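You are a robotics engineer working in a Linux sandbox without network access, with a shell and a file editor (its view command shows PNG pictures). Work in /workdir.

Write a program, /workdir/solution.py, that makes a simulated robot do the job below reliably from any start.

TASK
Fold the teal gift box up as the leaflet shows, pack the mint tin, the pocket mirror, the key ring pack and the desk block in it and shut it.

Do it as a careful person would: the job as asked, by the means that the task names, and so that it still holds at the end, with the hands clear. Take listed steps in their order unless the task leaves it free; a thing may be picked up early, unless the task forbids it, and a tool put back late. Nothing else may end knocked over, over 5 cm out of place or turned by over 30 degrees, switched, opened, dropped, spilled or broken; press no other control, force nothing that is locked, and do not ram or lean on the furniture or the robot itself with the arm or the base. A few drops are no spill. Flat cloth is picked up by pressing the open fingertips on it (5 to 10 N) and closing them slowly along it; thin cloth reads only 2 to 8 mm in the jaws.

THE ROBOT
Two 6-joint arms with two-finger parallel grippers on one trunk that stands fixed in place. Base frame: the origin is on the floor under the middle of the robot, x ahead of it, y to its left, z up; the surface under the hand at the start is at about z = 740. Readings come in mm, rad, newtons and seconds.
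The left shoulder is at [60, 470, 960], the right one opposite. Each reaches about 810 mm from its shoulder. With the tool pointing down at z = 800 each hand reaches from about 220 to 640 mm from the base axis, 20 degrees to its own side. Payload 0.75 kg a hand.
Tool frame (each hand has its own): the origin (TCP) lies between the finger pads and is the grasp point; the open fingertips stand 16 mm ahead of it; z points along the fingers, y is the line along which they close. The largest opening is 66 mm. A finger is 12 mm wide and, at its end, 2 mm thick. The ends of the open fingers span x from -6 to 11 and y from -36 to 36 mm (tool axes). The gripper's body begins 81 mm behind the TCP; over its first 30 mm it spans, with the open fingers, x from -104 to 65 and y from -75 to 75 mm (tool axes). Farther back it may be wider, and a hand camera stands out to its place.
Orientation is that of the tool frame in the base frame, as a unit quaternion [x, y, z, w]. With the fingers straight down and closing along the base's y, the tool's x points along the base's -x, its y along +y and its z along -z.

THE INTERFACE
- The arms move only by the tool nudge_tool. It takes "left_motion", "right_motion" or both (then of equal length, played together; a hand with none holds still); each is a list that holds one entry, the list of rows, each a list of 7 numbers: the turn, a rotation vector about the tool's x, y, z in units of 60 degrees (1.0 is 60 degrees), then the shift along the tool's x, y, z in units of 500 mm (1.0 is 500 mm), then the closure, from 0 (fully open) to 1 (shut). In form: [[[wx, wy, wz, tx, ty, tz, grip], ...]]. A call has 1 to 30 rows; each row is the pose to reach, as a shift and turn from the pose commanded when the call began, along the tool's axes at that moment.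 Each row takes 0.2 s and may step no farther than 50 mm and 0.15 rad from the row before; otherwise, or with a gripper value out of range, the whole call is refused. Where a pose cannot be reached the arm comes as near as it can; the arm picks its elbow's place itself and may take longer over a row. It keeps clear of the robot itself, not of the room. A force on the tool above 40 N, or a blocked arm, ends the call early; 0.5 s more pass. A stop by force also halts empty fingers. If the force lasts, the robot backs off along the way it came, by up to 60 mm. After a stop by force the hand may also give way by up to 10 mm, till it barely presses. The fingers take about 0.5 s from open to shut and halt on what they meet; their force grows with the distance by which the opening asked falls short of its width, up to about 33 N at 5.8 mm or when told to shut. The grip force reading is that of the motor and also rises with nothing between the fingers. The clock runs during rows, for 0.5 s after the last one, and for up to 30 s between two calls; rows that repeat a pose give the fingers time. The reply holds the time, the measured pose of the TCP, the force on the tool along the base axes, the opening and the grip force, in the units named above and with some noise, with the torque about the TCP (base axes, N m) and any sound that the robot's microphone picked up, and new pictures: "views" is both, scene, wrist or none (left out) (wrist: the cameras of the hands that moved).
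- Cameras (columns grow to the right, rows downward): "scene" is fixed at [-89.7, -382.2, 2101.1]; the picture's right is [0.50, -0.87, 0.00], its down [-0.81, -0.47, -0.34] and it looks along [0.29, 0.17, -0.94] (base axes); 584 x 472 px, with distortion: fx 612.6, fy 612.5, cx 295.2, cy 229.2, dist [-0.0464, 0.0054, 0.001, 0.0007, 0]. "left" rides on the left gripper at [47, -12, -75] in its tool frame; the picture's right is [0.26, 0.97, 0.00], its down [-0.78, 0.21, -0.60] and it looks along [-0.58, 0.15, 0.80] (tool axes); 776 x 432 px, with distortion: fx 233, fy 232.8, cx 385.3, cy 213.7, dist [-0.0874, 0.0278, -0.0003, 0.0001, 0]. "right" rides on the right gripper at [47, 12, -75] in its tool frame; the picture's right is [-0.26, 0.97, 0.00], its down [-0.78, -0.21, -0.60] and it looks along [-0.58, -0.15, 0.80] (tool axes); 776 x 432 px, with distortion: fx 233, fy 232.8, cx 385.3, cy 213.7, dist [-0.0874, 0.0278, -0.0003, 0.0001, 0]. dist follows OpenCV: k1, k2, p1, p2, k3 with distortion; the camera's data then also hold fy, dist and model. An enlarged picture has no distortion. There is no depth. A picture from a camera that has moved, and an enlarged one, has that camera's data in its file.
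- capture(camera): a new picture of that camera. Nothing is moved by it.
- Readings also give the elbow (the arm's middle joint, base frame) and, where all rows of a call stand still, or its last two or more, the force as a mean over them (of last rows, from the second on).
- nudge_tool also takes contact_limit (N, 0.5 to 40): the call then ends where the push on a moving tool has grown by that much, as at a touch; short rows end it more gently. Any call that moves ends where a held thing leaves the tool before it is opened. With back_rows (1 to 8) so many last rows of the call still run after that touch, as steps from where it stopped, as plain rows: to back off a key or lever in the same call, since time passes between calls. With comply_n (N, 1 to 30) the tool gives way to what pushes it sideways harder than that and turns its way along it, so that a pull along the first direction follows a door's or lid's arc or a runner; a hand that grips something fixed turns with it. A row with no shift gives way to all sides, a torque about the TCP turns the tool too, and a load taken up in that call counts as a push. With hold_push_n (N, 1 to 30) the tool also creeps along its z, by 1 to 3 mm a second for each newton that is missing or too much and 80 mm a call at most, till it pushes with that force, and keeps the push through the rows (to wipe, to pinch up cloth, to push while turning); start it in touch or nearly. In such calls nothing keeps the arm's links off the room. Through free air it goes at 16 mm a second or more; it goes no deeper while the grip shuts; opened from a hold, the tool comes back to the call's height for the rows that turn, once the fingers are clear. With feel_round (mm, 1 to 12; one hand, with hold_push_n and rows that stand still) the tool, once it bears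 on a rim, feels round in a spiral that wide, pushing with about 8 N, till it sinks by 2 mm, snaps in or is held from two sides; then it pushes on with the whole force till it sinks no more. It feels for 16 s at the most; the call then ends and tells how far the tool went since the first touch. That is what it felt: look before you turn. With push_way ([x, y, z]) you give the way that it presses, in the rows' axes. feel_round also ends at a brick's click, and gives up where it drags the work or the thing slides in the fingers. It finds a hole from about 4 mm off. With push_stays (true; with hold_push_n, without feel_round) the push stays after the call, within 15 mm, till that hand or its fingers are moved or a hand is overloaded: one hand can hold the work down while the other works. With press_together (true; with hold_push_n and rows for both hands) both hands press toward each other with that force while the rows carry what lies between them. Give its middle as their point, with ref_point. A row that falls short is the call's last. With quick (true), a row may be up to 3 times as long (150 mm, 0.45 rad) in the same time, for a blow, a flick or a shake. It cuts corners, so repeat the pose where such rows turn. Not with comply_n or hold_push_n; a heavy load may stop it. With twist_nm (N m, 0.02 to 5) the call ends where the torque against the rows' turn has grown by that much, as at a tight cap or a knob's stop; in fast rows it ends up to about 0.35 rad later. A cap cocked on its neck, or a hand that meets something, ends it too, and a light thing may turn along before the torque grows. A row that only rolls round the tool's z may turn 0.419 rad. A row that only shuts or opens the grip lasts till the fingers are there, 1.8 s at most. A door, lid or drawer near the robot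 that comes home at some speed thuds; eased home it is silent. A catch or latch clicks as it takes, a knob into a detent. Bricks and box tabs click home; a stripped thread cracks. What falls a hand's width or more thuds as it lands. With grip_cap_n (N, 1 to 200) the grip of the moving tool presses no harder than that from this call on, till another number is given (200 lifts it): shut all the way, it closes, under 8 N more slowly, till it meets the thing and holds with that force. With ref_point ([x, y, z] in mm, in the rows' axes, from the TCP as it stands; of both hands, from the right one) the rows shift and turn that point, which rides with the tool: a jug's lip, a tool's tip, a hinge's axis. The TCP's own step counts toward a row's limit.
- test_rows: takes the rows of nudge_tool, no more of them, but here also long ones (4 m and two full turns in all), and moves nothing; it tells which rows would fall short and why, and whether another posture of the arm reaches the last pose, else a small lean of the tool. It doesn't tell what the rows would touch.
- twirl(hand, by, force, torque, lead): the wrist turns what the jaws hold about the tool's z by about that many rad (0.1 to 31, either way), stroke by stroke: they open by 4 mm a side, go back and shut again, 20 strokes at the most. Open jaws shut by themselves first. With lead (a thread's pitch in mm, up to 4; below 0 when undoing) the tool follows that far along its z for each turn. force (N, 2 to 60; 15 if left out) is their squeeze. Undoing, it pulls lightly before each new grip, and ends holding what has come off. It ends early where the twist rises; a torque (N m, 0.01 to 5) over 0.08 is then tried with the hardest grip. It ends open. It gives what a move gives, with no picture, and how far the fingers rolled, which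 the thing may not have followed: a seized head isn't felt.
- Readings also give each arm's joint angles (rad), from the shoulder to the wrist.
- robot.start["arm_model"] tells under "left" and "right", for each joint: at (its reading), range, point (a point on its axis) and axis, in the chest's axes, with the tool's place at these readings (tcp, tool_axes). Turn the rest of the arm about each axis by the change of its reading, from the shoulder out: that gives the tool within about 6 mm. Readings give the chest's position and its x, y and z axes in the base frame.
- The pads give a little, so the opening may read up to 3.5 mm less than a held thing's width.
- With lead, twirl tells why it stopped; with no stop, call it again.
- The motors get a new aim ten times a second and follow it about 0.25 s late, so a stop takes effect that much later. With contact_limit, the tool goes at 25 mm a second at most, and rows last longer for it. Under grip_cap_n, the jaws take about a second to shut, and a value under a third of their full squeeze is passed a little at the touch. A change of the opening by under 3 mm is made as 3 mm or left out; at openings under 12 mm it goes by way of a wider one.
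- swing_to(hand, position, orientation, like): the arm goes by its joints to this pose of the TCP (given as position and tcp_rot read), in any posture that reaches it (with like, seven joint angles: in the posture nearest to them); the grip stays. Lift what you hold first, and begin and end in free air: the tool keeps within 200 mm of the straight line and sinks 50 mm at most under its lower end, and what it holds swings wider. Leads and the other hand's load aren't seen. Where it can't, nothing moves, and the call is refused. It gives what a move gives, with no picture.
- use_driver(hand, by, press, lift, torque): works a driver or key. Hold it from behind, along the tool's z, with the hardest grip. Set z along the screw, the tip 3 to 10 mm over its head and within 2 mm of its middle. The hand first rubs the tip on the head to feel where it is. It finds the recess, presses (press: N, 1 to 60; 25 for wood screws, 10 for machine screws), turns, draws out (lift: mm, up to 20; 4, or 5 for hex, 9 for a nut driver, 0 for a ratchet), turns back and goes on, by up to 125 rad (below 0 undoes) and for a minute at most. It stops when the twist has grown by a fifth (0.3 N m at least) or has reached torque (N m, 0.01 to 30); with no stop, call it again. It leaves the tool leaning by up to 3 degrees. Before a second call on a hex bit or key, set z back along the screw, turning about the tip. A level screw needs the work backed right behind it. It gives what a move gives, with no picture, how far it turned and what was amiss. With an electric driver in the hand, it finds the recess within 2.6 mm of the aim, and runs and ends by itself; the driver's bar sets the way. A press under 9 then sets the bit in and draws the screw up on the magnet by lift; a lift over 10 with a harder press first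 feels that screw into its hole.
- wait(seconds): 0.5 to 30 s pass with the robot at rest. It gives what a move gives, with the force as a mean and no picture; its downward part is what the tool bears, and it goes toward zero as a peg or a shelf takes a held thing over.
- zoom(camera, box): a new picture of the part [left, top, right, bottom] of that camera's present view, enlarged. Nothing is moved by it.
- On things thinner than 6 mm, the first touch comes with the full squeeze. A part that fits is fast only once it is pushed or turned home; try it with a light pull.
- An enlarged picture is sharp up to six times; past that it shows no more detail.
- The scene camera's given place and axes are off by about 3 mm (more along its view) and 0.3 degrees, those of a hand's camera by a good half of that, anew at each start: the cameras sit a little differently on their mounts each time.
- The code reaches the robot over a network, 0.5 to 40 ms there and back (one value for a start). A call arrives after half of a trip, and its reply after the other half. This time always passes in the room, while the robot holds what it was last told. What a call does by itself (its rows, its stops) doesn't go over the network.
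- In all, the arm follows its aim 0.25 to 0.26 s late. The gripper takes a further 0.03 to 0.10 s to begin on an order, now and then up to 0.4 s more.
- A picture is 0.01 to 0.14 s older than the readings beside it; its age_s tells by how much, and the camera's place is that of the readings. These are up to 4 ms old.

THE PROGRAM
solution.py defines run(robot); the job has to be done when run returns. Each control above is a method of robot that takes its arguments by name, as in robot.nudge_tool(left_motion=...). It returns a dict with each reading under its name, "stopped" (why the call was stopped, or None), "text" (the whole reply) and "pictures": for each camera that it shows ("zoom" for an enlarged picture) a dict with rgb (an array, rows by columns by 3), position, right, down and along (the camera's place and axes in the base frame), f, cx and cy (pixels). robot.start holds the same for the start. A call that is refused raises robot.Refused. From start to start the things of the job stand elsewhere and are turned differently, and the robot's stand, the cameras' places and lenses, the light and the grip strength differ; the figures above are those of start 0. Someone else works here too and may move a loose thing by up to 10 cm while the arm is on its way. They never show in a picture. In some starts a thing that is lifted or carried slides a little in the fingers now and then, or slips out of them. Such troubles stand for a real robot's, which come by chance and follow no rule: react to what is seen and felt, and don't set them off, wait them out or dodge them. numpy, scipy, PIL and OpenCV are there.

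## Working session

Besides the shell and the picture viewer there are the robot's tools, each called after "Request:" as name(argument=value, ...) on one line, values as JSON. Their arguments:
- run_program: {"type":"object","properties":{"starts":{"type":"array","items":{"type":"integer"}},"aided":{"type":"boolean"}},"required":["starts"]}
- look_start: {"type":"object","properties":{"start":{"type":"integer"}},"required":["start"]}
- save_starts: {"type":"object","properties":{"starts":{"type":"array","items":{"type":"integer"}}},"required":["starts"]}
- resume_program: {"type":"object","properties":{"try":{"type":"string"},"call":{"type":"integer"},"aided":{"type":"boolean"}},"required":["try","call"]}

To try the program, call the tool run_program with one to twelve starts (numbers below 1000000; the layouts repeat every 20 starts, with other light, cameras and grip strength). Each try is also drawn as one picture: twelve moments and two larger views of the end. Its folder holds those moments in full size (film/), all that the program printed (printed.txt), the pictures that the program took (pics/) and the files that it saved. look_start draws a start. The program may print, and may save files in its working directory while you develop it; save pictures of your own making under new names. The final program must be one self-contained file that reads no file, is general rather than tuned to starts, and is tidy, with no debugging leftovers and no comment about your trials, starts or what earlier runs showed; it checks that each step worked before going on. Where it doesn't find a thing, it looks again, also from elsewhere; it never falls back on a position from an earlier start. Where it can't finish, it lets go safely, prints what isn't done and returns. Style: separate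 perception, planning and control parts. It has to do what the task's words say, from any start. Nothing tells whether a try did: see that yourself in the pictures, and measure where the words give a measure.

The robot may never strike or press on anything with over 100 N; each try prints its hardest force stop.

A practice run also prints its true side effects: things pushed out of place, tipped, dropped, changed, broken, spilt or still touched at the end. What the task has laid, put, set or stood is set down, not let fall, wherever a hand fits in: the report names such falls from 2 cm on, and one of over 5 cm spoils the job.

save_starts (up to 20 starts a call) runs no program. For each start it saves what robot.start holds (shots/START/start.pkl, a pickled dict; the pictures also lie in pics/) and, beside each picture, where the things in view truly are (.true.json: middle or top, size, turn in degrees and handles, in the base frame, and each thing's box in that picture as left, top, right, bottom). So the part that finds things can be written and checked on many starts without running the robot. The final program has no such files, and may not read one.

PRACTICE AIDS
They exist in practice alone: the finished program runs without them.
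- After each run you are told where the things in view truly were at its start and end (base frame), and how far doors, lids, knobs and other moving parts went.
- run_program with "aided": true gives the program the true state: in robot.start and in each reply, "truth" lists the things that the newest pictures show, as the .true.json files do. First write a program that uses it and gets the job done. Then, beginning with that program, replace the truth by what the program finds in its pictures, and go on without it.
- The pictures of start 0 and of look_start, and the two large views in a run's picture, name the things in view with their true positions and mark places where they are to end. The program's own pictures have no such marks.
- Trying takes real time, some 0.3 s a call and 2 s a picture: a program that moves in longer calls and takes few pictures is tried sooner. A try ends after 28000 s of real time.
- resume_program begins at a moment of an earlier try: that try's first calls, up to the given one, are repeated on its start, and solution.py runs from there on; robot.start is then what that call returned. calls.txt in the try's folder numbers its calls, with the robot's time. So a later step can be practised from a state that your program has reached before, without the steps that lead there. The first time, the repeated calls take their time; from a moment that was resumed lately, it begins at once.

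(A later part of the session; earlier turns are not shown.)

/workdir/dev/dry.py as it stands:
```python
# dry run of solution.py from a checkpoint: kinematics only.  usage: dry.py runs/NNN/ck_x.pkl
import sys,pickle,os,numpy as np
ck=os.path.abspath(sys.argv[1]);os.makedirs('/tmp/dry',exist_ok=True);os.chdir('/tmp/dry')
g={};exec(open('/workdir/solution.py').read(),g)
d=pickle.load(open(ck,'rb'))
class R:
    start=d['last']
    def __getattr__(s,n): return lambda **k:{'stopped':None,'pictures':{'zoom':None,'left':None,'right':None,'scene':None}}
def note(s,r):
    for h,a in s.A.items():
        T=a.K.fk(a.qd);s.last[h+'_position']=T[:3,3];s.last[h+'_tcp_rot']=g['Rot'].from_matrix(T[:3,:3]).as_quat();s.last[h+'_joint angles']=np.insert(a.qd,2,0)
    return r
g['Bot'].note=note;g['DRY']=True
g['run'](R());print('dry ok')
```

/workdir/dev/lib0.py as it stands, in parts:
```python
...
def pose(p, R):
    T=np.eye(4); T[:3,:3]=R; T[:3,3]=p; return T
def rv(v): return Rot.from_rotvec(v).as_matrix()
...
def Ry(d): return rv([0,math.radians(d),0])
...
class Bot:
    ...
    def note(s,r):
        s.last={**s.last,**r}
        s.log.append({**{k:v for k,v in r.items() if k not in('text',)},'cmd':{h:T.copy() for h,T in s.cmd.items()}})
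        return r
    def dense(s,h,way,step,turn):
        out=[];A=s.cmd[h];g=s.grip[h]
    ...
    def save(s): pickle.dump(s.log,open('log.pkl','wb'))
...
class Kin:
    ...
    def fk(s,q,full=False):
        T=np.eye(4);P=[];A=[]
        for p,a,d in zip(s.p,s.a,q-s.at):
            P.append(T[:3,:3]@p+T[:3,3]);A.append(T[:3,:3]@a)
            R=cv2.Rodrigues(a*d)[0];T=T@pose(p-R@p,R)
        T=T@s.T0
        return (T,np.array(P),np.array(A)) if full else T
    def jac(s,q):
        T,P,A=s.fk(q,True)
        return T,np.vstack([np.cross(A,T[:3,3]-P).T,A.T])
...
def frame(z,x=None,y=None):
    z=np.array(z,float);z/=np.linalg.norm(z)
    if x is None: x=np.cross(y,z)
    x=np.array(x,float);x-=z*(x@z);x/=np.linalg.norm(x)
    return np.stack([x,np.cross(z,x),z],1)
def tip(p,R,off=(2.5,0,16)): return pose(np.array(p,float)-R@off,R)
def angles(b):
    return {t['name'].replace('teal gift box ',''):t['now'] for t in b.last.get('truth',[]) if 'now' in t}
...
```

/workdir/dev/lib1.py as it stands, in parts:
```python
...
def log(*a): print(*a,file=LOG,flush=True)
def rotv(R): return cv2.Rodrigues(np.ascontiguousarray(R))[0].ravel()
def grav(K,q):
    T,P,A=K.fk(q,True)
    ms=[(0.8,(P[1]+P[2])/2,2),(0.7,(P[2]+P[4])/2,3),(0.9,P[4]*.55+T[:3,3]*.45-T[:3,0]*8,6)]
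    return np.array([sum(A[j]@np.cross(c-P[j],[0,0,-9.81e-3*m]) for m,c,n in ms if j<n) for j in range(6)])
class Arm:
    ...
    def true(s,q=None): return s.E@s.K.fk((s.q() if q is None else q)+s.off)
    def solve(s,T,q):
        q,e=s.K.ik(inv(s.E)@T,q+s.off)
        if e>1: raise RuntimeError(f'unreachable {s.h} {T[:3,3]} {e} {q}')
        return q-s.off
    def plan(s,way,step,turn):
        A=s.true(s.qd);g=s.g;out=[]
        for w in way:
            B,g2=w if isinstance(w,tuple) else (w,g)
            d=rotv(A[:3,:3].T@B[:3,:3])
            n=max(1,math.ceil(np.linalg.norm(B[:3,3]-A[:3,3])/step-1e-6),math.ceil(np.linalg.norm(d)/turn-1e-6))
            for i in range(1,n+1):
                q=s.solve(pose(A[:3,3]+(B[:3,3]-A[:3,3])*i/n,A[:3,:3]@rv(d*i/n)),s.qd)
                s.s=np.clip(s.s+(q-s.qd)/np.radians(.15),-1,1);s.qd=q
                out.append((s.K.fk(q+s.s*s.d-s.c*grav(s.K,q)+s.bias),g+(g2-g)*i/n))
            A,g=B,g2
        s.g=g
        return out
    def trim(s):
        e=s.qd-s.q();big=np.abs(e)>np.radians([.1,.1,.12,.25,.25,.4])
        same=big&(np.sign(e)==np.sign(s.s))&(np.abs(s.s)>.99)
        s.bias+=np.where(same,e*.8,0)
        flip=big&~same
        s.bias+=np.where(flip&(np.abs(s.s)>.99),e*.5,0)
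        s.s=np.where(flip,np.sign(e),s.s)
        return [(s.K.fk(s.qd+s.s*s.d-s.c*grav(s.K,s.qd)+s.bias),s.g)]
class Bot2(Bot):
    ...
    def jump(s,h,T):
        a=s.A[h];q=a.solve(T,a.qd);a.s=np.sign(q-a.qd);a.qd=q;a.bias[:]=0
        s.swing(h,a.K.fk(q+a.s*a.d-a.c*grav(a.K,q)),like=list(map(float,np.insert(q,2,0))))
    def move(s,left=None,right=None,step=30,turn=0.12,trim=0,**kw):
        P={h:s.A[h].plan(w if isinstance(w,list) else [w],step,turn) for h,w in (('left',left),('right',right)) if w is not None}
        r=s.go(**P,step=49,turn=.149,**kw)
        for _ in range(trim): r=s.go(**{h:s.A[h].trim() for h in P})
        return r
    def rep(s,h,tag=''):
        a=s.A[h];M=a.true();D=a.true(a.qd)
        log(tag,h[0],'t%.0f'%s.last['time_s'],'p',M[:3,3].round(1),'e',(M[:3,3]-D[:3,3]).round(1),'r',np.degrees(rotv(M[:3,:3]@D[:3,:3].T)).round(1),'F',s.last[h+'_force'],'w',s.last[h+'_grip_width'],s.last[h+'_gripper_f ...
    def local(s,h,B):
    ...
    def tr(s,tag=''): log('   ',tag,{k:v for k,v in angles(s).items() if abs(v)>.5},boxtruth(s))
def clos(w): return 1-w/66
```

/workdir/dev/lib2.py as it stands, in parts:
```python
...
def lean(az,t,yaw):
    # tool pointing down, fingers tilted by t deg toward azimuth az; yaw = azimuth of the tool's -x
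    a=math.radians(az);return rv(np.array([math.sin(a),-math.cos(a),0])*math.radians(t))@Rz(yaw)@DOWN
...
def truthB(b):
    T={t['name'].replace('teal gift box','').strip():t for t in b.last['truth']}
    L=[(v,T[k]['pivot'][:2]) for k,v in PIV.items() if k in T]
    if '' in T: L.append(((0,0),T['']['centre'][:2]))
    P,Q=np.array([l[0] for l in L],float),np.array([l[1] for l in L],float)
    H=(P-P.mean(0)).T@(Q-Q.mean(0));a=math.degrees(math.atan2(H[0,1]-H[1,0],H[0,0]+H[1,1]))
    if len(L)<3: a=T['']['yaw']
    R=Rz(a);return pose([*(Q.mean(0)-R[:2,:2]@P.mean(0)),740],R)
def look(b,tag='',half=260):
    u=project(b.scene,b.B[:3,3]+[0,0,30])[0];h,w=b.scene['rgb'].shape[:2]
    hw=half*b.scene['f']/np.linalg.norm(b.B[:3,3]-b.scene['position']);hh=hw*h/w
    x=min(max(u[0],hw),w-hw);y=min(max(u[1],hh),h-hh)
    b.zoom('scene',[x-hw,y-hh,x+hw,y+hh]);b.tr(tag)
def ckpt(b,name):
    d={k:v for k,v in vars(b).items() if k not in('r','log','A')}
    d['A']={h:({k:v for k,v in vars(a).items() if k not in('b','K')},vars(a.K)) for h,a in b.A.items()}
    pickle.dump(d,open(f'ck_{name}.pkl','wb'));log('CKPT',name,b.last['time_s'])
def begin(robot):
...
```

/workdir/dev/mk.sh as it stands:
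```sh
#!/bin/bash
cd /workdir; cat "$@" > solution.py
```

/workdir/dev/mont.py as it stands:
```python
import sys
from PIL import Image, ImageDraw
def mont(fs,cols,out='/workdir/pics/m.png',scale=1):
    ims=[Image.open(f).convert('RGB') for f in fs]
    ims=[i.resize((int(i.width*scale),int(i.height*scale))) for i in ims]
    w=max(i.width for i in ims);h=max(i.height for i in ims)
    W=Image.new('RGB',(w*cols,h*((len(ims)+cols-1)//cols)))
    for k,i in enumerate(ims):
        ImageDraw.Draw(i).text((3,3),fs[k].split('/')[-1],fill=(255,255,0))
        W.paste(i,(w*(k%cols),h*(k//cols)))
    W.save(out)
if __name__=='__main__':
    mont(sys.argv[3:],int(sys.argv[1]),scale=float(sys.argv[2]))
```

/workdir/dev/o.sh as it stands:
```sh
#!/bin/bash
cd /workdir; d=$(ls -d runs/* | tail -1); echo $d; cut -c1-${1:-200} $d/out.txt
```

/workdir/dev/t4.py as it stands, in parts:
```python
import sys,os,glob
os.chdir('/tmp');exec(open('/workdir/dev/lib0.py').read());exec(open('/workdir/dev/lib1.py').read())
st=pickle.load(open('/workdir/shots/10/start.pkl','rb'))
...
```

```bash
cd /workdir; python3 - <<'E'
s=open('dev/lib1.py').read()
a=s.index('    def plan(');b=s.index('    def trim(')
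s=s[:a]+'''    W=np.zeros(6);load=np.zeros(6);C=np.radians([.55,.2,.25,.57,.57,1.0])
    def cmd(s): return s.K.fk(s.qd+s.load+s.s*s.d-s.c*grav(s.K,s.qd)+s.bias)
    def plan(s,way,step,turn):
        A=s.true(s.qd);g=s.g;out=[];W=s.W
        for w in way:
            w=w if isinstance(w,tuple) else (w,)
            B=w[0];g2=w[1] if len(w)>1 and w[1] is not None else g;W2=w[2] if len(w)>2 else np.zeros(6)
            d=rotv(A[:3,:3].T@B[:3,:3])
            n=max(1,math.ceil(np.linalg.norm(B[:3,3]-A[:3,3])/step-1e-6),math.ceil(np.linalg.norm(d)/turn-1e-6),math.ceil(np.linalg.norm((W2-W)[:3])/8))
            for i in range(1,n+1):
                q=s.solve(pose(A[:3,3]+(B[:3,3]-A[:3,3])*i/n,A[:3,:3]@rv(d*i/n)),s.qd)
                load=s.C*(s.K.jac(q)[1].T@((W+(W2-W)*i/n)*[.001,.001,.001,1,1,1]))
                s.s=np.clip(s.s+(q+load-s.qd-s.load)/np.radians(.15),-1,1);s.qd=q;s.load=load
                out.append((s.cmd(),g+(g2-g)*i/n))
            A,g,W=B,g2,W2
        s.g=g;s.W=W
        return out
'''+s[b:]
s=s.replace("return [(s.K.fk(s.qd+s.s*s.d-s.c*grav(s.K,s.qd)+s.bias),s.g)]","return [(s.cmd(),s.g)]").replace("a.bias[:]=0","a.bias[:]=0;a.W=np.zeros(6);a.load=np.zeros(6)")
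s+='''def wrench(R,F,off=(2.5,0,16)):
    F=np.array(F,float);return np.r_[F,np.cross(R@off,F)/1000]
'''
open('dev/lib1.py','w').write(s)
s=open('dev/lib0.py').read()
s=s.replace("        s.last={**s.last,**r}\n","        s.last={**s.last,**r}\n        t=[l for l in r.get('text','').splitlines() if not l.startswith(('left_','right_','time_s','chest')) and len(l)>3 and 'picture' not in l and '.png' not in l]\n        if t and not r.get('pictures'): log('  TEXT',t)\n")
open('dev/lib0.py','w').write(s)
E
cat > dev/e10.py <<'E'
def run(robot):
    b=begin(robot)
    B=b.B;RB=B[:3,:3];yaw=math.degrees(math.atan2(RB[1,0],RB[0,0]))-180
    W=lambda x,y,z:(B@[x,y,z,1])[:3]
    R0=lean(0,0,yaw+90)   # tool y = box +x ; inner finger at tool -y
    assert (RB.T@R0)[0,1]>.9
    def P(x,z,roll,w,g=None,N=0):
        R=RB@Ry(-roll)@RB.T@R0;off=(2.5,-w/2,16)
        return (tip(W(x,-20,z),R,off),clos(w) if g is None else g,wrench(R,[0,0,-N],off))
    r0=-2.5;N=24
    b.move(right=[P(84,100,r0,66),P(84,8,r0,66),P(84,8,r0,66)],trim=1);b.rep('right')
    b.move(right=[P(84,2,r0,66),P(84,2,r0,66,N=N)],step=8);b.rep('right');look(b)
    w=62;g=clos(50)
    b.move(right=[P(85,2,r0,w,g,N)]*4,grip_cap_n=15,views='wrist');b.rep('right','w')
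    for roll in (0,3,6,10,15,20,30,40,50):
        b.move(right=[P(85,2,roll,w,g,N)],turn=.08,views='wrist');b.rep('right',roll);b.tr()
        if b.last['right_gripper_force']<2: break
    b.move(right=[P(85,2,roll,w,g),P(85,2,roll,w,0),P(85,30,roll,w,0)],views='wrist');b.tr()
    b.save()
E
dev/mk.sh dev/lib0.py dev/vis0.py dev/lib1.py dev/lib2.py dev/e10.py; python3 dev/dry.py runs/016_start10/ck_cal.pkl 2>&1 | tail -3
```

```text
dry ok
```

Request:
resume_program(try="016_start10", call=27, aided=true)

```text
start 10: the program ran to its end; ended at 44 s after 11 calls; force stops 0; side effects: none; picture: runs/018_start10/film.png
truly, at the start (base frame, mm): teal gift box middle [406.0, -191.0, 741.0], turned 162.0 degrees; mint tin middle [429.0, 176.0, 752.0], turned -10.0 degrees; teal gift box inside top [405.0, -192.0, 743.0], turned 162.0 degrees; pocket mirror middle [531.0, 258.0, 752.0], turned 7.0 degrees; key ring pack middle [451.0, 276.0, 752.0], turned -16.0 degrees; desk block middle [507.0, 157.0, 752.0], turned -17.0 degrees; teal gift box right side middle [290.0, -153.0, 741.0], turned to 0.0 degrees (shut 90.0, open 0.0); teal gift box right front ear middle [329.0, -32.0, 741.0], turned to -0.0 degrees (shut 90.0, open 0.0); teal gift box front wall middle [445.0, -70.0, 741.0], turned to -0.0 degrees (shut 90.0, open 0.0); teal gift box wall top middle [454.0, -43.0, 741.0], turned to -0.0 degrees (shut 90.0, open 0.0); order tray middle [480.0, 217.0, 744.0], turned -13.0 degrees; teal gift box inner wall middle [462.0, -17.0, 741.0], turned to 0.0 degrees (shut 90.0, open 0.0); teal gift box right back ear middle [251.0, -273.0, 741.0], turned to 0.0 degrees (shut 90.0, open 0.0); teal gift box back wall middle [366.0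, -311.0, 741.0], turned to -0.0 degrees (shut 90.0, open 0.0); white printed t-shirt middle [536.0, 465.0, 764.0], its own corners (two of the hem, then the upper outer ends) [[529.0, 495.0, 741.0], [517.0, 473.0, 741.0], [560.0, 416.0, 741.0], [456.0, 481.0, 747.0]], the middle of its top edge [597.0, 466.0, 750.0], 23% lying open; teal gift box left side middle [521.0, -228.0, 741.0], turned to 0.0 degrees (shut 90.0, open 0.0)
truly, at the end (base frame, mm): teal gift box middle [406.0, -191.0, 742.0], turned 162.0 degrees; mint tin middle [429.0, 176.0, 752.0], turned -10.0 degrees; teal gift box inside top [405.0, -192.0, 743.0], turned 162.0 degrees; pocket mirror middle [531.0, 258.0, 752.0], turned 7.0 degrees; key ring pack middle [451.0, 276.0, 752.0], turned -16.0 degrees; desk block middle [507.0, 157.0, 752.0], turned -17.0 degrees; teal gift box right side middle [290.0, -153.0, 742.0], turned to 0.1 degrees (shut 90.0, open 0.0); teal gift box right front ear middle [330.0, -32.0, 742.0], turned to 0.0 degrees (shut 90.0, open 0.0); teal gift box front wall middle [445.0, -70.0, 742.0], turned to 0.0 degrees (shut 90.0, open 0.0); teal gift box right back ear middle [251.0, -273.0, 742.0], turned to 0.0 degrees (shut 90.0, open 0.0); teal gift box wall top middle [454.0, -43.0, 742.0], turned to -0.0 degrees (shut 90.0, open 0.0); teal gift box back wall middle [367.0, -311.0, 742.0], turned to 0.0 degrees (shut 90.0, open 0.0); teal gift box inner wall middle [463.0, -17.0, 742.0], turned to -0.0 degrees (shut 90.0, open 0.0); teal gift box left side middle [522.0, -228.0, 742.0], turned to 0.0 degrees (shut 90.0, open 0.0); teal gift box left front ear middle [561.0, -107.0, 742.0], turned to 0.0 degrees (shut 90.0, open 0.0); teal gift box left back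 ear middle [482.0, -348.0, 742.0], turned to 0.0 degrees (shut 90.0, open 0.0)
truly, parts that move: teal gift box right side turns from 90 (shut) to 0 (open) degrees: 0 at the start, 0 to 14.8 on the way, 0.1 at the end; teal gift box right front ear turns from 90 (shut) to 0 (open) degrees: -0 at the start, -0 to -0 on the way, 0 at the end; teal gift box front wall turns from 90 (shut) to 0 (open) degrees: -0 at the start, -0 to -0 on the way, 0 at the end; teal gift box wall top turns from 90 (shut) to 0 (open) degrees: -0 at the start, -0 to -0 on the way, -0 at the end; teal gift box inner wall turns from 90 (shut) to 0 (open) degrees: 0 at the start, 0 to 0 on the way, -0 at the end; teal gift box right back ear turns from 90 (shut) to 0 (open) degrees: 0 at the start, 0 to 0 on the way, 0 at the end; teal gift box back wall turns from 90 (shut) to 0 (open) degrees: -0 at the start, -0 to -0 on the way, 0 at the end; teal gift box left side turns from 90 (shut) to 0 (open) degrees: 0 at the start, 0 to 0 on the way, 0 at the end
```

```bash
cd /workdir; dev/o.sh
```

```text
runs/018_start10
resumed /workdir/runs/016_start10/ck_cal.pkl
  TEXT ["right joints allow a turn about the tool's z of: [3.316, -2.793]"]
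  TEXT ["right joints allow a turn about the tool's z of: [3.316, -2.793]"]
 r t35 p [ 302.1 -133.6  762.8] e [ 0.5 -1.2  0.3] r [-0.3 -0.  -0.2] F [-1.1, -3.3, 1.0] w 66.0 0.1
  TEXT ["right joints allow a turn about the tool's z of: [3.316, -2.793]"]
 r t36 p [ 303.1 -131.4  757.8] e [1.5 1.1 1.3] r [ 0.4 -0.1 -0.5] F [3.9, 3.1, 25.6] w 65.4 0.1
     {} [([406.0, -191.0, 741.0], 162.0, 0)]
w r t38 p [ 303.2 -131.6  757.8] e [0.7 1.1 1.2] r [ 0.3 -0.2 -0.4] F [0.9, 1.2, 25.3] w 61.8 12.5
0 r t39 p [ 303.9 -132.   759. ] e [0.8 0.9 1. ] r [ 0.1 -0.1 -0.2] F [-1.4, -0.9, 23.9] w 61.8 15.9
     {'right side': 3.2} [([404.0, -190.0, 741.0], 162.0, 0)]
3 r t40 p [ 304.7 -132.   760.9] e [0.7 1.1 1.3] r [-0.2  0.  -0.2] F [-2.7, -3.0, 25.9] w 61.5 15.0
     {'right side': 7.0} [([404.0, -190.0, 741.0], 162.0, 0)]
6 r t40 p [ 306.  -132.4  762.6] e [1.1 1.  1.4] r [ 0.1  0.  -0.2] F [-1.5, -1.8, 23.0] w 61.5 14.9
     {'right side': 10.8} [([404.0, -190.0, 741.0], 162.0, 0)]
10 r t41 p [ 307.  -132.9  764.5] e [0.8 1.  1.3] r [-0.2 -0.2 -0. ] F [-1.7, -1.7, 23.4] w 61.2 14.4
     {'right side': 14.8} [([405.0, -190.0, 741.0], 162.0, 0)]
15 r t42 p [ 312.8 -135.   765.6] e [ 4.7 -0.4  0.1] r [ 0.4 -0.2  0.1] F [0.4, -1.4, 22.8] w 49.8 0.2
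     {} [([404.0, -190.0, 741.0], 162.0, 0)]
     {} [([406.0, -191.0, 742.0], 162.0, 0)]
```

```bash
cd /workdir; sed -i "s/and len(l)>3 and/and len(l)>3 and 'joints allow' not in l and/" dev/lib0.py
sed -i "s/'F',s.last\[h+'_force'\],/'F',s.last[h+'_force'],'M',s.last[h+'_moment'],/" dev/lib1.py
python3 - <<'E'
s=open('dev/e10.py').read()
s=s.replace("for roll in (0,3,6,10,15,20,30,40,50):","for roll,S in ((0,15),(3,18),(6,22),(10,25),(15,28),(20,30),(25,30),(30,30),(40,30),(50,30)):")
s=s.replace("b.move(right=[P(85,2,roll,w,g,N)],turn=.08,","b.move(right=[P(85,2,roll,w,g,N)],turn=.08,grip_cap_n=S,")
open('dev/e10.py','w').write(s)
E
dev/mk.sh dev/lib0.py dev/vis0.py dev/lib1.py dev/lib2.py dev/e10.py; python3 dev/mont.py 2 1 $(ls runs/018_start10/pics/*right.png | tail -7 | sed -n '1p;3p;5p;6p')
```

```text
(no output)
```

Request:
resume_program(try="016_start10", call=27, aided=true)

```text
start 10: the program ran to its end; ended at 45 s after 11 calls; force stops 0; side effects: none; picture: runs/019_start10/film.png
truly, at the start (base frame, mm): teal gift box middle [406.0, -191.0, 741.0], turned 162.0 degrees; mint tin middle [429.0, 176.0, 752.0], turned -10.0 degrees; teal gift box inside top [405.0, -192.0, 743.0], turned 162.0 degrees; pocket mirror middle [531.0, 258.0, 752.0], turned 7.0 degrees; key ring pack middle [451.0, 276.0, 752.0], turned -16.0 degrees; desk block middle [507.0, 157.0, 752.0], turned -17.0 degrees; teal gift box right side middle [290.0, -153.0, 741.0], turned to 0.0 degrees (shut 90.0, open 0.0); teal gift box right front ear middle [329.0, -32.0, 741.0], turned to -0.0 degrees (shut 90.0, open 0.0); teal gift box front wall middle [445.0, -70.0, 741.0], turned to -0.0 degrees (shut 90.0, open 0.0); teal gift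 box wall top middle [454.0, -43.0, 741.0], turned to -0.0 degrees (shut 90.0, open 0.0); order tray middle [480.0, 217.0, 744.0], turned -13.0 degrees; teal gift box inner wall middle [462.0, -17.0, 741.0], turned to 0.0 degrees (shut 90.0, open 0.0); teal gift box right back ear middle [251.0, -273.0, 741.0], turned to 0.0 degrees (shut 90.0, open 0.0); teal gift box back wall middle [366.0, -311.0, 741.0], turned to -0.0 degrees (shut 90.0, open 0.0); white printed t-shirt middle [536.0, 465.0, 764.0], its own corners (two of the hem, then the upper outer ends) [[529.0, 495.0, 741.0], [517.0, 473.0, 741.0], [560.0, 416.0, 741.0], [456.0, 481.0, 747.0]], the middle of its top edge [597.0, 466.0, 750.0], 23% lying open; teal gift box left side middle [521.0, -228.0, 741.0], turned to 0.0 degrees (shut 90.0, open 0.0)
truly, at the end (base frame, mm): teal gift box middle [409.0, -192.0, 742.0], turned 162.0 degrees; mint tin middle [429.0, 176.0, 752.0], turned -10.0 degrees; teal gift box inside top [408.0, -193.0, 743.0], turned 162.0 degrees; pocket mirror middle [531.0, 258.0, 752.0], turned 7.0 degrees; key ring pack middle [451.0, 276.0, 752.0], turned -16.0 degrees; desk block middle [507.0, 157.0, 752.0], turned -17.0 degrees; teal gift box right side middle [294.0, -153.0, 742.0], turned to 0.3 degrees (shut 90.0, open 0.0); teal gift box right front ear middle [334.0, -32.0, 742.0], turned to 0.0 degrees (shut 90.0, open 0.0); teal gift box right back ear middle [254.0, -273.0, 742.0], turned to 0.0 degrees (shut 90.0, open 0.0); teal gift box front wall middle [449.0, -71.0, 742.0], turned to 0.1 degrees (shut 90.0, open 0.0); teal gift box wall top middle [458.0, -44.0, 742.0], turned to -0.0 degrees (shut 90.0, open 0.0); teal gift box back wall middle [369.0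, -312.0, 741.0], turned to -0.0 degrees (shut 90.0, open 0.0); teal gift box inner wall middle [467.0, -18.0, 742.0], turned to -0.0 degrees (shut 90.0, open 0.0); teal gift box left side middle [524.0, -230.0, 742.0], turned to 0.0 degrees (shut 90.0, open 0.0); teal gift box left front ear middle [565.0, -109.0, 742.0], turned to 0.1 degrees (shut 90.0, open 0.0); teal gift box right lid wing middle [223.0, -395.0, 742.0], turned to 0.0 degrees (shut 90.0, open 0.0)
truly, parts that move: teal gift box right side turns from 90 (shut) to 0 (open) degrees: 0 at the start, 0 to 14.2 on the way, 0.3 at the end; teal gift box right front ear turns from 90 (shut) to 0 (open) degrees: -0 at the start, -0 to -0 on the way, 0 at the end; teal gift box front wall turns from 90 (shut) to 0 (open) degrees: -0 at the start, -0 to 0.1 on the way, 0.1 at the end; teal gift box wall top turns from 90 (shut) to 0 (open) degrees: -0 at the start, -0 to -0 on the way, -0 at the end; teal gift box inner wall turns from 90 (shut) to 0 (open) degrees: 0 at the start, 0 to 0 on the way, -0 at the end; teal gift box right back ear turns from 90 (shut) to 0 (open) degrees: 0 at the start, 0 to 0 on the way, 0 at the end; teal gift box back wall turns from 90 (shut) to 0 (open) degrees: -0 at the start, -0 to -0 on the way, -0 at the end; teal gift box left side turns from 90 (shut) to 0 (open) degrees: 0 at the start, 0 to 0 on the way, 0 at the end
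```

```bash
cd /workdir; dev/o.sh
```

```text
runs/019_start10
resumed /workdir/runs/016_start10/ck_cal.pkl
 r t35 p [ 301.3 -134.8  761.6] e [-0.3 -2.4 -0.9] r [-0.4 -0.  -0. ] F [-0.9, -3.0, 0.8] M [-0.02, 0.01, 0.01] w 66.0 0.1
 r t36 p [ 302.  -133.4  757.7] e [ 0.4 -0.9  1.2] r [-0.2  0.  -0.3] F [3.4, 0.7, 28.9] M [-0.19, 0.02, 0.15] w 65.4 0.1
     {} [([406.0, -191.0, 741.0], 162.0, 0)]
w r t38 p [ 302.2 -133.6  757.7] e [-0.3 -0.9  1.1] r [-0.2  0.  -0.4] F [-1.3, -0.5, 31.6] M [-0.7, -0.82, -0.22] w 61.2 13.0
0 r t38 p [ 302.8 -133.8  759.1] e [-0.4 -0.8  1.1] r [-0.4  0.  -0.3] F [-3.1, -5.1, 26.2] M [-0.34, -0.81, -0.18] w 61.2 12.6
     {'right side': 3.1} [([404.0, -190.0, 741.0], 162.0, 0)]
3 r t40 p [ 303.6 -133.9  760.8] e [-0.4 -0.8  1.1] r [-0.5  0.1 -0.3] F [-3.8, -3.7, 26.0] M [-0.38, -0.87, -0.15] w 60.9 15.6
     {'right side': 6.8} [([404.0, -190.0, 741.0], 162.0, 0)]
6 r t41 p [ 305.  -134.4  762.4] e [ 0.1 -1.   1.2] r [-0.3  0.3 -0.3] F [-4.0, -4.8, 27.3] M [-0.38, -0.9, -0.22] w 60.6 18.6
     {'right side': 10.9} [([404.0, -190.0, 741.0], 162.0, 0)]
10 r t42 p [ 305.3 -134.4  764.4] e [-0.9 -0.5  1.2] r [-0.4  0.5  0. ] F [-4.4, -5.4, 27.2] M [-0.45, -0.75, -0.12] w 56.1 19.3
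     {'right side': 14.2} [([405.0, -191.0, 741.0], 162.0, 0)]
15 r t43 p [ 307.8 -135.   765.5] e [-0.2 -0.5  0. ] r [-0.1  0.4  0.2] F [-3.2, -3.8, 24.9] M [-0.25, -0.45, 0.0] w 49.2 0.2
     {} [([406.0, -191.0, 741.0], 162.0, 0)]
     {} [([409.0, -192.0, 742.0], 162.0, 0)]
```

View /workdir/pics/m.png

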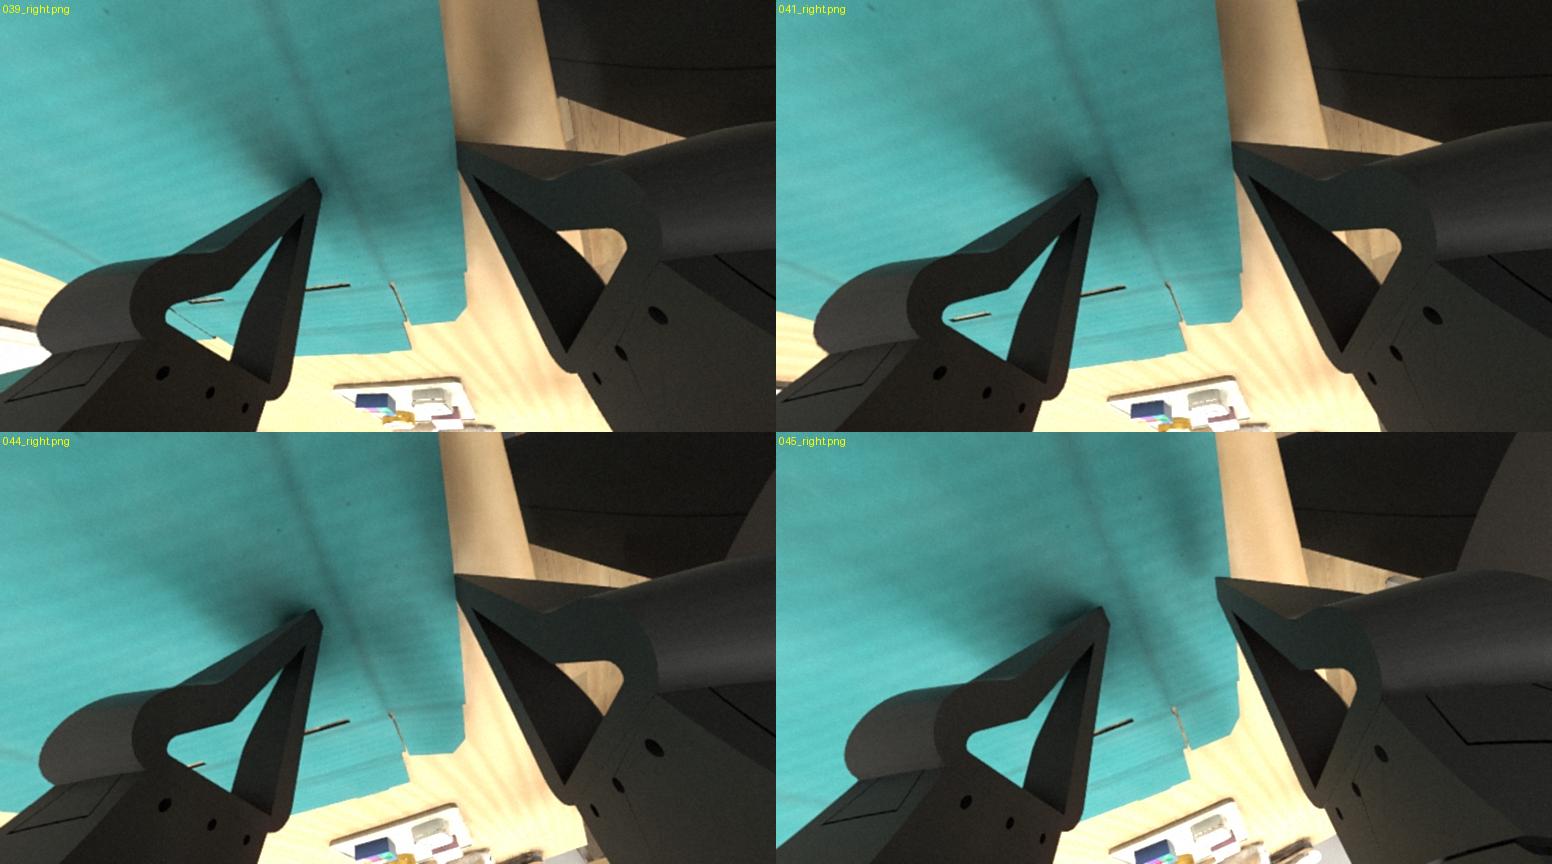

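```bash
cd /workdir; cat > dev/e11.py <<'E'
def run(robot):
    b=begin(robot)
    for xi,S,turn,N in ((91,15,.14,24),(91,22,.14,28),(86,15,.14,24),(91,15,.03,24)):
        B=b.B;RB=B[:3,:3];yaw=math.degrees(math.atan2(RB[1,0],RB[0,0]))-180
        W=lambda x,y,z:(B@[x,y,z,1])[:3]
        R0=lean(0,0,yaw+90)
        def P(x,z,roll,w,g=None,N=0):
            R=RB@Ry(-roll)@RB.T@R0;off=(2.5,-w/2,16)
            return (tip(W(x,-20,z),R,off),clos(w) if g is None else g,wrench(R,[0,0,-N],off))
        r0=-3;w=146.2-xi;w0=w+6
        b.move(right=[P(xi,60,r0,w0),P(xi,8,r0,w0),P(xi,8,r0,w0)],trim=1,grip_cap_n=S)
        b.move(right=[P(xi,2,r0,w0),P(xi,2,r0,w0,N=N)],step=8);b.rep('right')
        g=clos(w-12)
        b.move(right=[P(xi,2,r0,w,g,N)]*4);b.rep('right','w')
        roll=45
        b.move(right=[P(xi,2,r,w,g,N) for r in np.arange(r0,roll+1,math.degrees(turn)*.99)[1:]],turn=.145);b.rep('right',roll);look(b,(xi,S,turn,N))
        b.move(right=[P(xi,2,roll,w,g),P(xi,2,roll,w,0),P(xi,60,roll,w,0)]);look(b)
        if 'DRY' in globals(): continue
        if angles(b)['right side']>5: break
        b.B=truthB(b)
    b.save()
E
dev/mk.sh dev/lib0.py dev/vis0.py dev/lib1.py dev/lib2.py dev/e11.py; python3 dev/dry.py runs/016_start10/ck_cal.pkl 2>&1 | tail -3
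```

```text
dry ok
```

Request:
resume_program(try="016_start10", call=27, aided=true)

```text
start 10: the program ran to its end; ended at 41 s after 8 calls; force stops 0; side effects: none; picture: runs/020_start10/film.png
truly, at the start (base frame, mm): teal gift box middle [406.0, -191.0, 741.0], turned 162.0 degrees; mint tin middle [429.0, 176.0, 752.0], turned -10.0 degrees; teal gift box inside top [405.0, -192.0, 743.0], turned 162.0 degrees; pocket mirror middle [531.0, 258.0, 752.0], turned 7.0 degrees; key ring pack middle [451.0, 276.0, 752.0], turned -16.0 degrees; desk block middle [507.0, 157.0, 752.0], turned -17.0 degrees; teal gift box right side middle [290.0, -153.0, 741.0], turned to 0.0 degrees (shut 90.0, open 0.0); teal gift box right front ear middle [329.0, -32.0, 741.0], turned to -0.0 degrees (shut 90.0, open 0.0); teal gift box front wall middle [445.0, -70.0, 741.0], turned to -0.0 degrees (shut 90.0, open 0.0); teal gift box wall top middle [454.0, -43.0, 741.0], turned to -0.0 degrees (shut 90.0, open 0.0); order tray middle [480.0, 217.0, 744.0], turned -13.0 degrees; teal gift box inner wall middle [462.0, -17.0, 741.0], turned to 0.0 degrees (shut 90.0, open 0.0); teal gift box right back ear middle [251.0, -273.0, 741.0], turned to 0.0 degrees (shut 90.0, open 0.0); teal gift box back wall middle [366.0, -311.0, 741.0], turned to -0.0 degrees (shut 90.0, open 0.0); white printed t-shirt middle [536.0, 465.0, 764.0], its own corners (two of the hem, then the upper outer ends) [[529.0, 495.0, 741.0], [517.0, 473.0, 741.0], [560.0, 416.0, 741.0], [456.0, 481.0, 747.0]], the middle of its top edge [597.0, 466.0, 750.0], 23% lying open; teal gift box left side middle [521.0, -228.0, 741.0], turned to 0.0 degrees (shut 90.0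, open 0.0)
truly, at the end (base frame, mm): teal gift box middle [415.0, -192.0, 742.0], turned 161.0 degrees; mint tin middle [429.0, 176.0, 752.0], turned -10.0 degrees; teal gift box inside top [414.0, -194.0, 743.0], turned 161.0 degrees; pocket mirror middle [531.0, 258.0, 752.0], turned 7.0 degrees; key ring pack middle [451.0, 276.0, 752.0], turned -16.0 degrees; desk block middle [507.0, 157.0, 752.0], turned -17.0 degrees; teal gift box right side middle [300.0, -152.0, 745.0], turned to 7.2 degrees (shut 90.0, open 0.0); teal gift box right front ear middle [342.0, -32.0, 745.0], turned to 0.0 degrees (shut 90.0, open 0.0); teal gift box right back ear middle [259.0, -271.0, 745.0], turned to 0.0 degrees (shut 90.0, open 0.0); teal gift box front wall middle [457.0, -72.0, 742.0], turned to 0.1 degrees (shut 90.0, open 0.0); teal gift box wall top middle [466.0, -45.0, 742.0], turned to -0.0 degrees (shut 90.0, open 0.0); teal gift box back wall middle [373.0, -312.0, 741.0], turned to -0.0 degrees (shut 90.0, open 0.0); teal gift box inner wall middle [475.0, -19.0, 742.0], turned to -0.0 degrees (shut 90.0, open 0.0); teal gift box left side middle [530.0, -232.0, 742.0], turned to 0.0 degrees (shut 90.0, open 0.0); teal gift box left front ear middle [572.0, -111.0, 742.0], turned to 0.0 degrees (shut 90.0, open 0.0); teal gift box right lid wing middle [227.0, -393.0, 742.0], turned to 0.0 degrees (shut 90.0, open 0.0)
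truly, parts that move: teal gift box right side turns from 90 (shut) to 0 (open) degrees: 0 at the start, 0 to 7.2 on the way, 7.2 at the end; teal gift box right front ear turns from 90 (shut) to 0 (open) degrees: -0 at the start, -0 to -0 on the way, 0 at the end; teal gift box front wall turns from 90 (shut) to 0 (open) degrees: -0 at the start, -0 to 0.1 on the way, 0.1 at the end; teal gift box wall top turns from 90 (shut) to 0 (open) degrees: -0 at the start, -0 to -0 on the way, -0 at the end; teal gift box inner wall turns from 90 (shut) to 0 (open) degrees: 0 at the start, 0 to 0 on the way, -0 at the end; teal gift box right back ear turns from 90 (shut) to 0 (open) degrees: 0 at the start, 0 to 0 on the way, 0 at the end; teal gift box back wall turns from 90 (shut) to 0 (open) degrees: -0 at the start, -0 to -0 on the way, -0 at the end; teal gift box left side turns from 90 (shut) to 0 (open) degrees: 0 at the start, 0 to 0 on the way, 0 at the end
```

```bash
cd /workdir; dev/o.sh
```

```text
runs/020_start10
resumed /workdir/runs/016_start10/ck_cal.pkl
 r t36 p [ 296.4 -131.4  757.8] e [-0.7 -0.4  1.4] r [ 0.2  0.2 -0.7] F [3.2, 0.3, 28.9] M [0.15, 0.89, 0.12] w 62.4 0.1
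w r t37 p [ 297.3 -132.1  757.8] e [-2.7 -0.2  1.3] r [ 0.   0.1 -0.1] F [-3.1, -1.8, 23.3] M [-0.29, -0.5, -0.22] w 52.8 12.7
45 r t39 p [ 316.2 -137.   770.9] e [-2.7  1.1 -1.9] r [-0.3 -0.2 -0.1] F [-2.6, -2.2, 20.2] M [-0.16, -0.09, 0.03] w 43.5 0.0
    (91, 15, 0.14, 24) {'right side': 6.9} [([405.0, -190.0, 742.0], 162.0, 0)]
     {'right side': 7.2} [([415.0, -192.0, 742.0], 161.0, 0)]
```

```bash
cd /workdir
cat > dev/e12.py <<'E'
FL={'right side':((96.5,-20),(1,0),49.7),'left side':((-96.5,20),(-1,0),49.7),'right lid wing':((91.6,250),(1,0),42.4),'left lid wing':((-91.6,260),(-1,0),42.4),'lid flap':((0,346),(0,1),42),'inner wall':((0,-158),(0,-1),47.6)}
def pry(b,h,name,th0,roll,S=15,N=24,d=5,turn=.14,sg=1,pinch=False,**kw):
    c,u,L=FL[name];B=b.B;RB=B[:3,:3];u=RB@[*u,0];c=(B@[*c,0,1])[:3];up=np.array([0,0,1.]);v=np.cross(u,up)
    R0=frame(-up,y=sg*u)
    def P(z,roll,w,g=None,N=0):
        R=rv(v*math.radians(roll))@R0;off=(2.5,-sg*w/2,16)
        return (tip(c-d*u+z*up,R,off),clos(w) if g is None else g,wrench(R,[0,0,-N],off))
    mv=lambda way,**k:b.move(**{h:way},**k)
    r0=-3;w=d+L*math.cos(math.radians(th0));w0=min(66,w+8)
    mv([P(90,r0,w0),P(8,r0,w0),P(8,r0,w0)],trim=1,grip_cap_n=S)
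    mv([P(2,r0,w0),P(2,r0,w0,N=N)],step=8)
    if pinch: w=3
    g=clos(max(0,w-12))
    mv([P(2,r0,w,g,N)]*5);b.rep(h,'w')
    if pinch: look(b,'pinched')
    mv([P(2,r,w,g,N) for r in np.linspace(r0,roll,math.ceil((roll-r0)/math.degrees(turn))+1)[1:]],turn=.145,**kw);b.rep(h,roll);look(b,(name,th0,roll,S,N,d,turn))
    mv([P(2,roll,w,g),P(6,roll,w,g)]);mv([P(6,roll,66,0),P(20,r0,66,0),P(90,r0,66,0)]);look(b)
    if 'DRY' in globals(): return th0+20
    b.B=truthB(b);return angles(b).get(name,th0)
def run(robot):
    b=begin(robot)
    th=0
    for i in range(5):
        p=th>40
        th=pry(b,'right','right side',th,30 if p else 45,S=25 if p else 20,pinch=p,d=2 if p else 5)
        if p: break
    ckpt(b,'side');b.save()
E
dev/mk.sh dev/lib0.py dev/vis0.py dev/lib1.py dev/lib2.py dev/e12.py; python3 dev/dry.py runs/016_start10/ck_cal.pkl 2>&1 | tail -3
```

```text
dry ok
```

Request:
resume_program(try="016_start10", call=27, aided=true)

```text
start 10: the program ran to its end; ended at 88 s after 45 calls; force stops 1, the hardest at 40 N; side effects: none; picture: runs/021_start10/film.png
truly, at the start (base frame, mm): teal gift box middle [406.0, -191.0, 741.0], turned 162.0 degrees; mint tin middle [429.0, 176.0, 752.0], turned -10.0 degrees; teal gift box inside top [405.0, -192.0, 743.0], turned 162.0 degrees; pocket mirror middle [531.0, 258.0, 752.0], turned 7.0 degrees; key ring pack middle [451.0, 276.0, 752.0], turned -16.0 degrees; desk block middle [507.0, 157.0, 752.0], turned -17.0 degrees; teal gift box right side middle [290.0, -153.0, 741.0], turned to 0.0 degrees (shut 90.0, open 0.0); teal gift box right front ear middle [329.0, -32.0, 741.0], turned to -0.0 degrees (shut 90.0, open 0.0); teal gift box front wall middle [445.0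, -70.0, 741.0], turned to -0.0 degrees (shut 90.0, open 0.0); teal gift box wall top middle [454.0, -43.0, 741.0], turned to -0.0 degrees (shut 90.0, open 0.0); order tray middle [480.0, 217.0, 744.0], turned -13.0 degrees; teal gift box inner wall middle [462.0, -17.0, 741.0], turned to 0.0 degrees (shut 90.0, open 0.0); teal gift box right back ear middle [251.0, -273.0, 741.0], turned to 0.0 degrees (shut 90.0, open 0.0); teal gift box back wall middle [366.0, -311.0, 741.0], turned to -0.0 degrees (shut 90.0, open 0.0); white printed t-shirt middle [536.0, 465.0, 764.0], its own corners (two of the hem, then the upper outer ends) [[529.0, 495.0, 741.0], [517.0, 473.0, 741.0], [560.0, 416.0, 741.0], [456.0, 481.0, 747.0]], the middle of its top edge [597.0, 466.0, 750.0], 23% lying open; teal gift box left side middle [521.0, -228.0, 741.0], turned to 0.0 degrees (shut 90.0, open 0.0)
truly, at the end (base frame, mm): teal gift box middle [405.0, -190.0, 741.0], turned 162.0 degrees; mint tin middle [429.0, 176.0, 752.0], turned -10.0 degrees; teal gift box inside top [404.0, -191.0, 743.0], turned 162.0 degrees; pocket mirror middle [531.0, 258.0, 752.0], turned 7.0 degrees; key ring pack middle [451.0, 276.0, 752.0], turned -16.0 degrees; desk block middle [507.0, 157.0, 752.0], turned -17.0 degrees; teal gift box right front ear middle [328.0, -31.0, 742.0], turned to 0.0 degrees (shut 90.0, open 0.0); teal gift box right side middle [289.0, -153.0, 742.0], turned to 1.3 degrees (shut 90.0, open 0.0); teal gift box front wall middle [443.0, -69.0, 742.0], turned to 0.1 degrees (shut 90.0, open 0.0); teal gift box wall top middle [452.0, -42.0, 742.0], turned to -0.0 degrees (shut 90.0, open 0.0); teal gift box inner wall middle [461.0, -16.0, 742.0], turned to -0.0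 degrees (shut 90.0, open 0.0); teal gift box right back ear middle [251.0, -273.0, 742.0], turned to 0.1 degrees (shut 90.0, open 0.0); order tray middle [480.0, 217.0, 744.0], turned -13.0 degrees; teal gift box back wall middle [366.0, -311.0, 742.0], turned to 0.0 degrees (shut 90.0, open 0.0); teal gift box left front ear middle [559.0, -105.0, 742.0], turned to 0.0 degrees (shut 90.0, open 0.0); white printed t-shirt middle [536.0, 465.0, 764.0], its own corners (two of the hem, then the upper outer ends) [[529.0, 495.0, 741.0], [517.0, 473.0, 741.0], [560.0, 416.0, 741.0], [456.0, 481.0, 747.0]], the middle of its top edge [597.0, 466.0, 750.0], 23% lying open
truly, parts that move: teal gift box right side turns from 90 (shut) to 0 (open) degrees: 0 at the start, 0 to 1.3 on the way, 1.3 at the end; teal gift box right front ear turns from 90 (shut) to 0 (open) degrees: -0 at the start, -0 to -0 on the way, 0 at the end; teal gift box front wall turns from 90 (shut) to 0 (open) degrees: -0 at the start, -0 to 0.1 on the way, 0.1 at the end; teal gift box wall top turns from 90 (shut) to 0 (open) degrees: -0 at the start, -0 to -0 on the way, -0 at the end; teal gift box inner wall turns from 90 (shut) to 0 (open) degrees: 0 at the start, 0 to 0 on the way, -0 at the end; teal gift box right back ear turns from 90 (shut) to 0 (open) degrees: 0 at the start, 0 to 0.1 on the way, 0.1 at the end; teal gift box back wall turns from 90 (shut) to 0 (open) degrees: -0 at the start, -0 to -0 on the way, 0 at the end; teal gift box left side turns from 90 (shut) to 0 (open) degrees: 0 at the start, 0 to 0 on the way, 0 at the end
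STOP stopped in row 5 (right hand): the force on the tool passed its limit at 40 N (the readings are from after the stop); the commanded pose is now the measured one
STOP stopped in row 11 (right hand): the arm was blocked (arm near the robot's body); the commanded pose is now the measured one
```

```bash
cd /workdir; dev/o.sh
```

```text
runs/021_start10
resumed /workdir/runs/016_start10/ck_cal.pkl
w r t38 p [ 296.6 -132.2  757.8] e [-3.1 -0.4  1.3] r [ 0.   0.1 -0.3] F [-4.0, -2.4, 25.7] M [-0.33, -0.52, -0.21] w 51.3 18.2
  TEXT ['stops so far: 1, the hardest at 40 N', 'stopped in row 5 (right hand): the force on the tool passed its limit at 40 N (the readings are from after the stop); the commanded pose is now the mea
45 r t39 p [ 302.7 -133.8  765.1] e [-16.1   4.2  -7.6] r [ -9.4 -27.7   0.8] F [0.7, 0.8, 3.7] M [-0.1, 0.0, -0.08] w 45.6 0.1
    ('right side', 0, 45, 20, 24, 5, 0.14) {'right side': 0.8} [([405.0, -190.0, 741.0], 162.0, 0)]
  TEXT ['stops so far: 1, the hardest at 40 N']
  TEXT ["right hand out of reach, approached as far as the arm can: row 7 (row 7: the arm would meet the robot's body; short by 3.0 mm and 0.105 rad)", 'stops so far: 1, the hardest at 40 N']
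     {'right side': 1.3} [([405.0, -190.0, 741.0], 162.0, 0)]
  TEXT ["right hand out of reach, approached as far as the arm can: row 1 (row 1: the arm would meet the robot's body; short by 5.0 mm and 0.017 rad)", 'stops so far: 1, the hardest at 40 N']
  TEXT ["right hand out of reach, approached as far as the arm can: row 1 (row 1: the arm would meet the robot's body; short by 16.0 mm and 0.087 rad)", 'stops so far: 1, the hardest at 40 N']
  TEXT ["right hand out of reach, approached as far as the arm can: row 2 (row 2: the arm would meet the robot's body; short by 16.0 mm and 0.035 rad)", 'stops so far: 1, the hardest at 40 N']
  TEXT ['stops so far: 1, the hardest at 40 N']
w r t47 p [ 278.  -115.7  779.8] e [-19.9  16.3  23.2] r [ -3.  -17.2   1.8] F [-0.4, -1.0, -0.7] M [-0.01, 0.04, -0.04] w 42.3 0.0
  TEXT ['stops so far: 1, the hardest at 40 N']
45 r t48 p [305.  -96.3 831.5] e [-12.   41.7  58.9] r [ 11.3 -25.8   1.5] F [-2.8, -2.4, 0.1] M [-0.02, -0.03, -0.01] w 42.3 0.0
    ('right side', 1.3, 45, 20, 24, 5, 0.14) {'right side': 1.3} [([405.0, -190.0, 741.0], 162.0, 0)]
  TEXT ['stops so far: 1, the hardest at 40 N']
  TEXT ['stops so far: 1, the hardest at 40 N']
     {'right side': 1.3} [([405.0, -190.0, 741.0], 162.0, 0)]
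  TEXT ['stops so far: 1, the hardest at 40 N']
  TEXT ["right hand out of reach, approached as far as the arm can: row 2 (row 2: the arm would meet the robot's body; short by 7.0 mm and 0.035 rad)", 'stops so far: 1, the hardest at 40 N']
  TEXT ["right hand out of reach, approached as far as the arm can: row 2 (row 2: the arm would meet the robot's body; short by 13.0 mm and 0.035 rad)", 'stops so far: 1, the hardest at 40 N']
  TEXT ['stops so far: 1, the hardest at 40 N']
w r t58 p [274.2 -83.7 777.7] e [-23.7  48.1  21.2] r [  3.  -14.4   7.4] F [-0.6, -1.2, 0.0] M [0.03, 0.06, -0.03] w 42.6 0.1
  TEXT ['stops so far: 1, the hardest at 40 N']
45 r t60 p [311.3 -47.4 860.2] e [-5.8 90.6 87.5] r [ 29.9 -29.7   4.6] F [-2.6, -2.4, 0.5] M [-0.03, -0.03, -0.03] w 42.6 0.0
    ('right side', 1.3, 45, 20, 24, 5, 0.14) {'right side': 1.3} [([405.0, -190.0, 741.0], 162.0, 0)]
  TEXT ['stops so far: 1, the hardest at 40 N']
  TEXT ['stops so far: 1, the hardest at 40 N']
     {'right side': 1.3} [([405.0, -190.0, 741.0], 162.0, 0)]
  TEXT ['stops so far: 1, the hardest at 40 N']
  TEXT ['stops so far: 1, the hardest at 40 N']
  TEXT ["right hand out of reach, approached as far as the arm can: row 1 (row 1: the arm would meet the robot's body; short by 7.0 mm and 0.017 rad)", 'stops so far: 1, the hardest at 40 N']
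  TEXT ['stops so far: 1, the hardest at 40 N']
w r t69 p [256.6 -65.1 778.5] e [-41.3  66.8  22. ] r [ 7.4 -9.3 11.1] F [-0.4, -1.8, 1.1] M [0.0, 0.03, -0.04] w 41.7 0.0
  TEXT ['stops so far: 1, the hardest at 40 N']
45 r t71 p [304.3 -17.2 888.8] e [-12.7 120.9 116.1] r [ 43.6 -29.5   6.5] F [-2.9, -2.0, 1.3] M [-0.04, 0.0, 0.0] w 41.7 0.0
    ('right side', 1.3, 45, 20, 24, 5, 0.14) {'right side': 1.3} [([405.0, -190.0, 741.0], 162.0, 0)]
  TEXT ['stops so far: 1, the hardest at 40 N']
  TEXT ['stops so far: 1, the hardest at 40 N']
     {'right side': 1.3} [([405.0, -190.0, 741.0], 162.0, 0)]
  TEXT ['stops so far: 1, the hardest at 40 N']
  TEXT ["right hand out of reach, approached as far as the arm can: row 1 (row 1: the arm would meet the robot's body; short by 24.0 mm and 0.087 rad)", 'stops so far: 1, the hardest at 40 N']
  TEXT ["right hand out of reach, approached as far as the arm can: row 4 (row 4: the arm would meet the robot's body; short by 10.0 mm and 0.017 rad)", 'stops so far: 1, the hardest at 40 N']
  TEXT ['stops so far: 1, the hardest at 40 N']
w r t81 p [252.9 -62.7 777.1] e [-45.   69.2  20.6] r [ 8.3 -8.1 11.1] F [0.0, -1.5, 0.4] M [0.02, 0.04, 0.01] w 42.0 0.0
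  TEXT ['stops so far: 1, the hardest at 40 N']
45 r t84 p [294.7  -5.7 912. ] e [-22.4 132.3 139.3] r [ 50.7 -30.6   8.2] F [-2.1, -3.3, 1.1] M [-0.03, 0.01, 0.01] w 42.0 0.0
    ('right side', 1.3, 45, 20, 24, 5, 0.14) {'right side': 1.3} [([405.0, -190.0, 741.0], 162.0, 0)]
  TEXT ['stops so far: 1, the hardest at 40 N']
  TEXT ['stops so far: 2, the hardest at 40 N', "stopped in row 11 (right hand): the arm was blocked (arm near the robot's body); the commanded pose is now the measured one"]
     {'right side': 1.3} [([405.0, -190.0, 741.0], 162.0, 0)]
CKPT side 87.7
```

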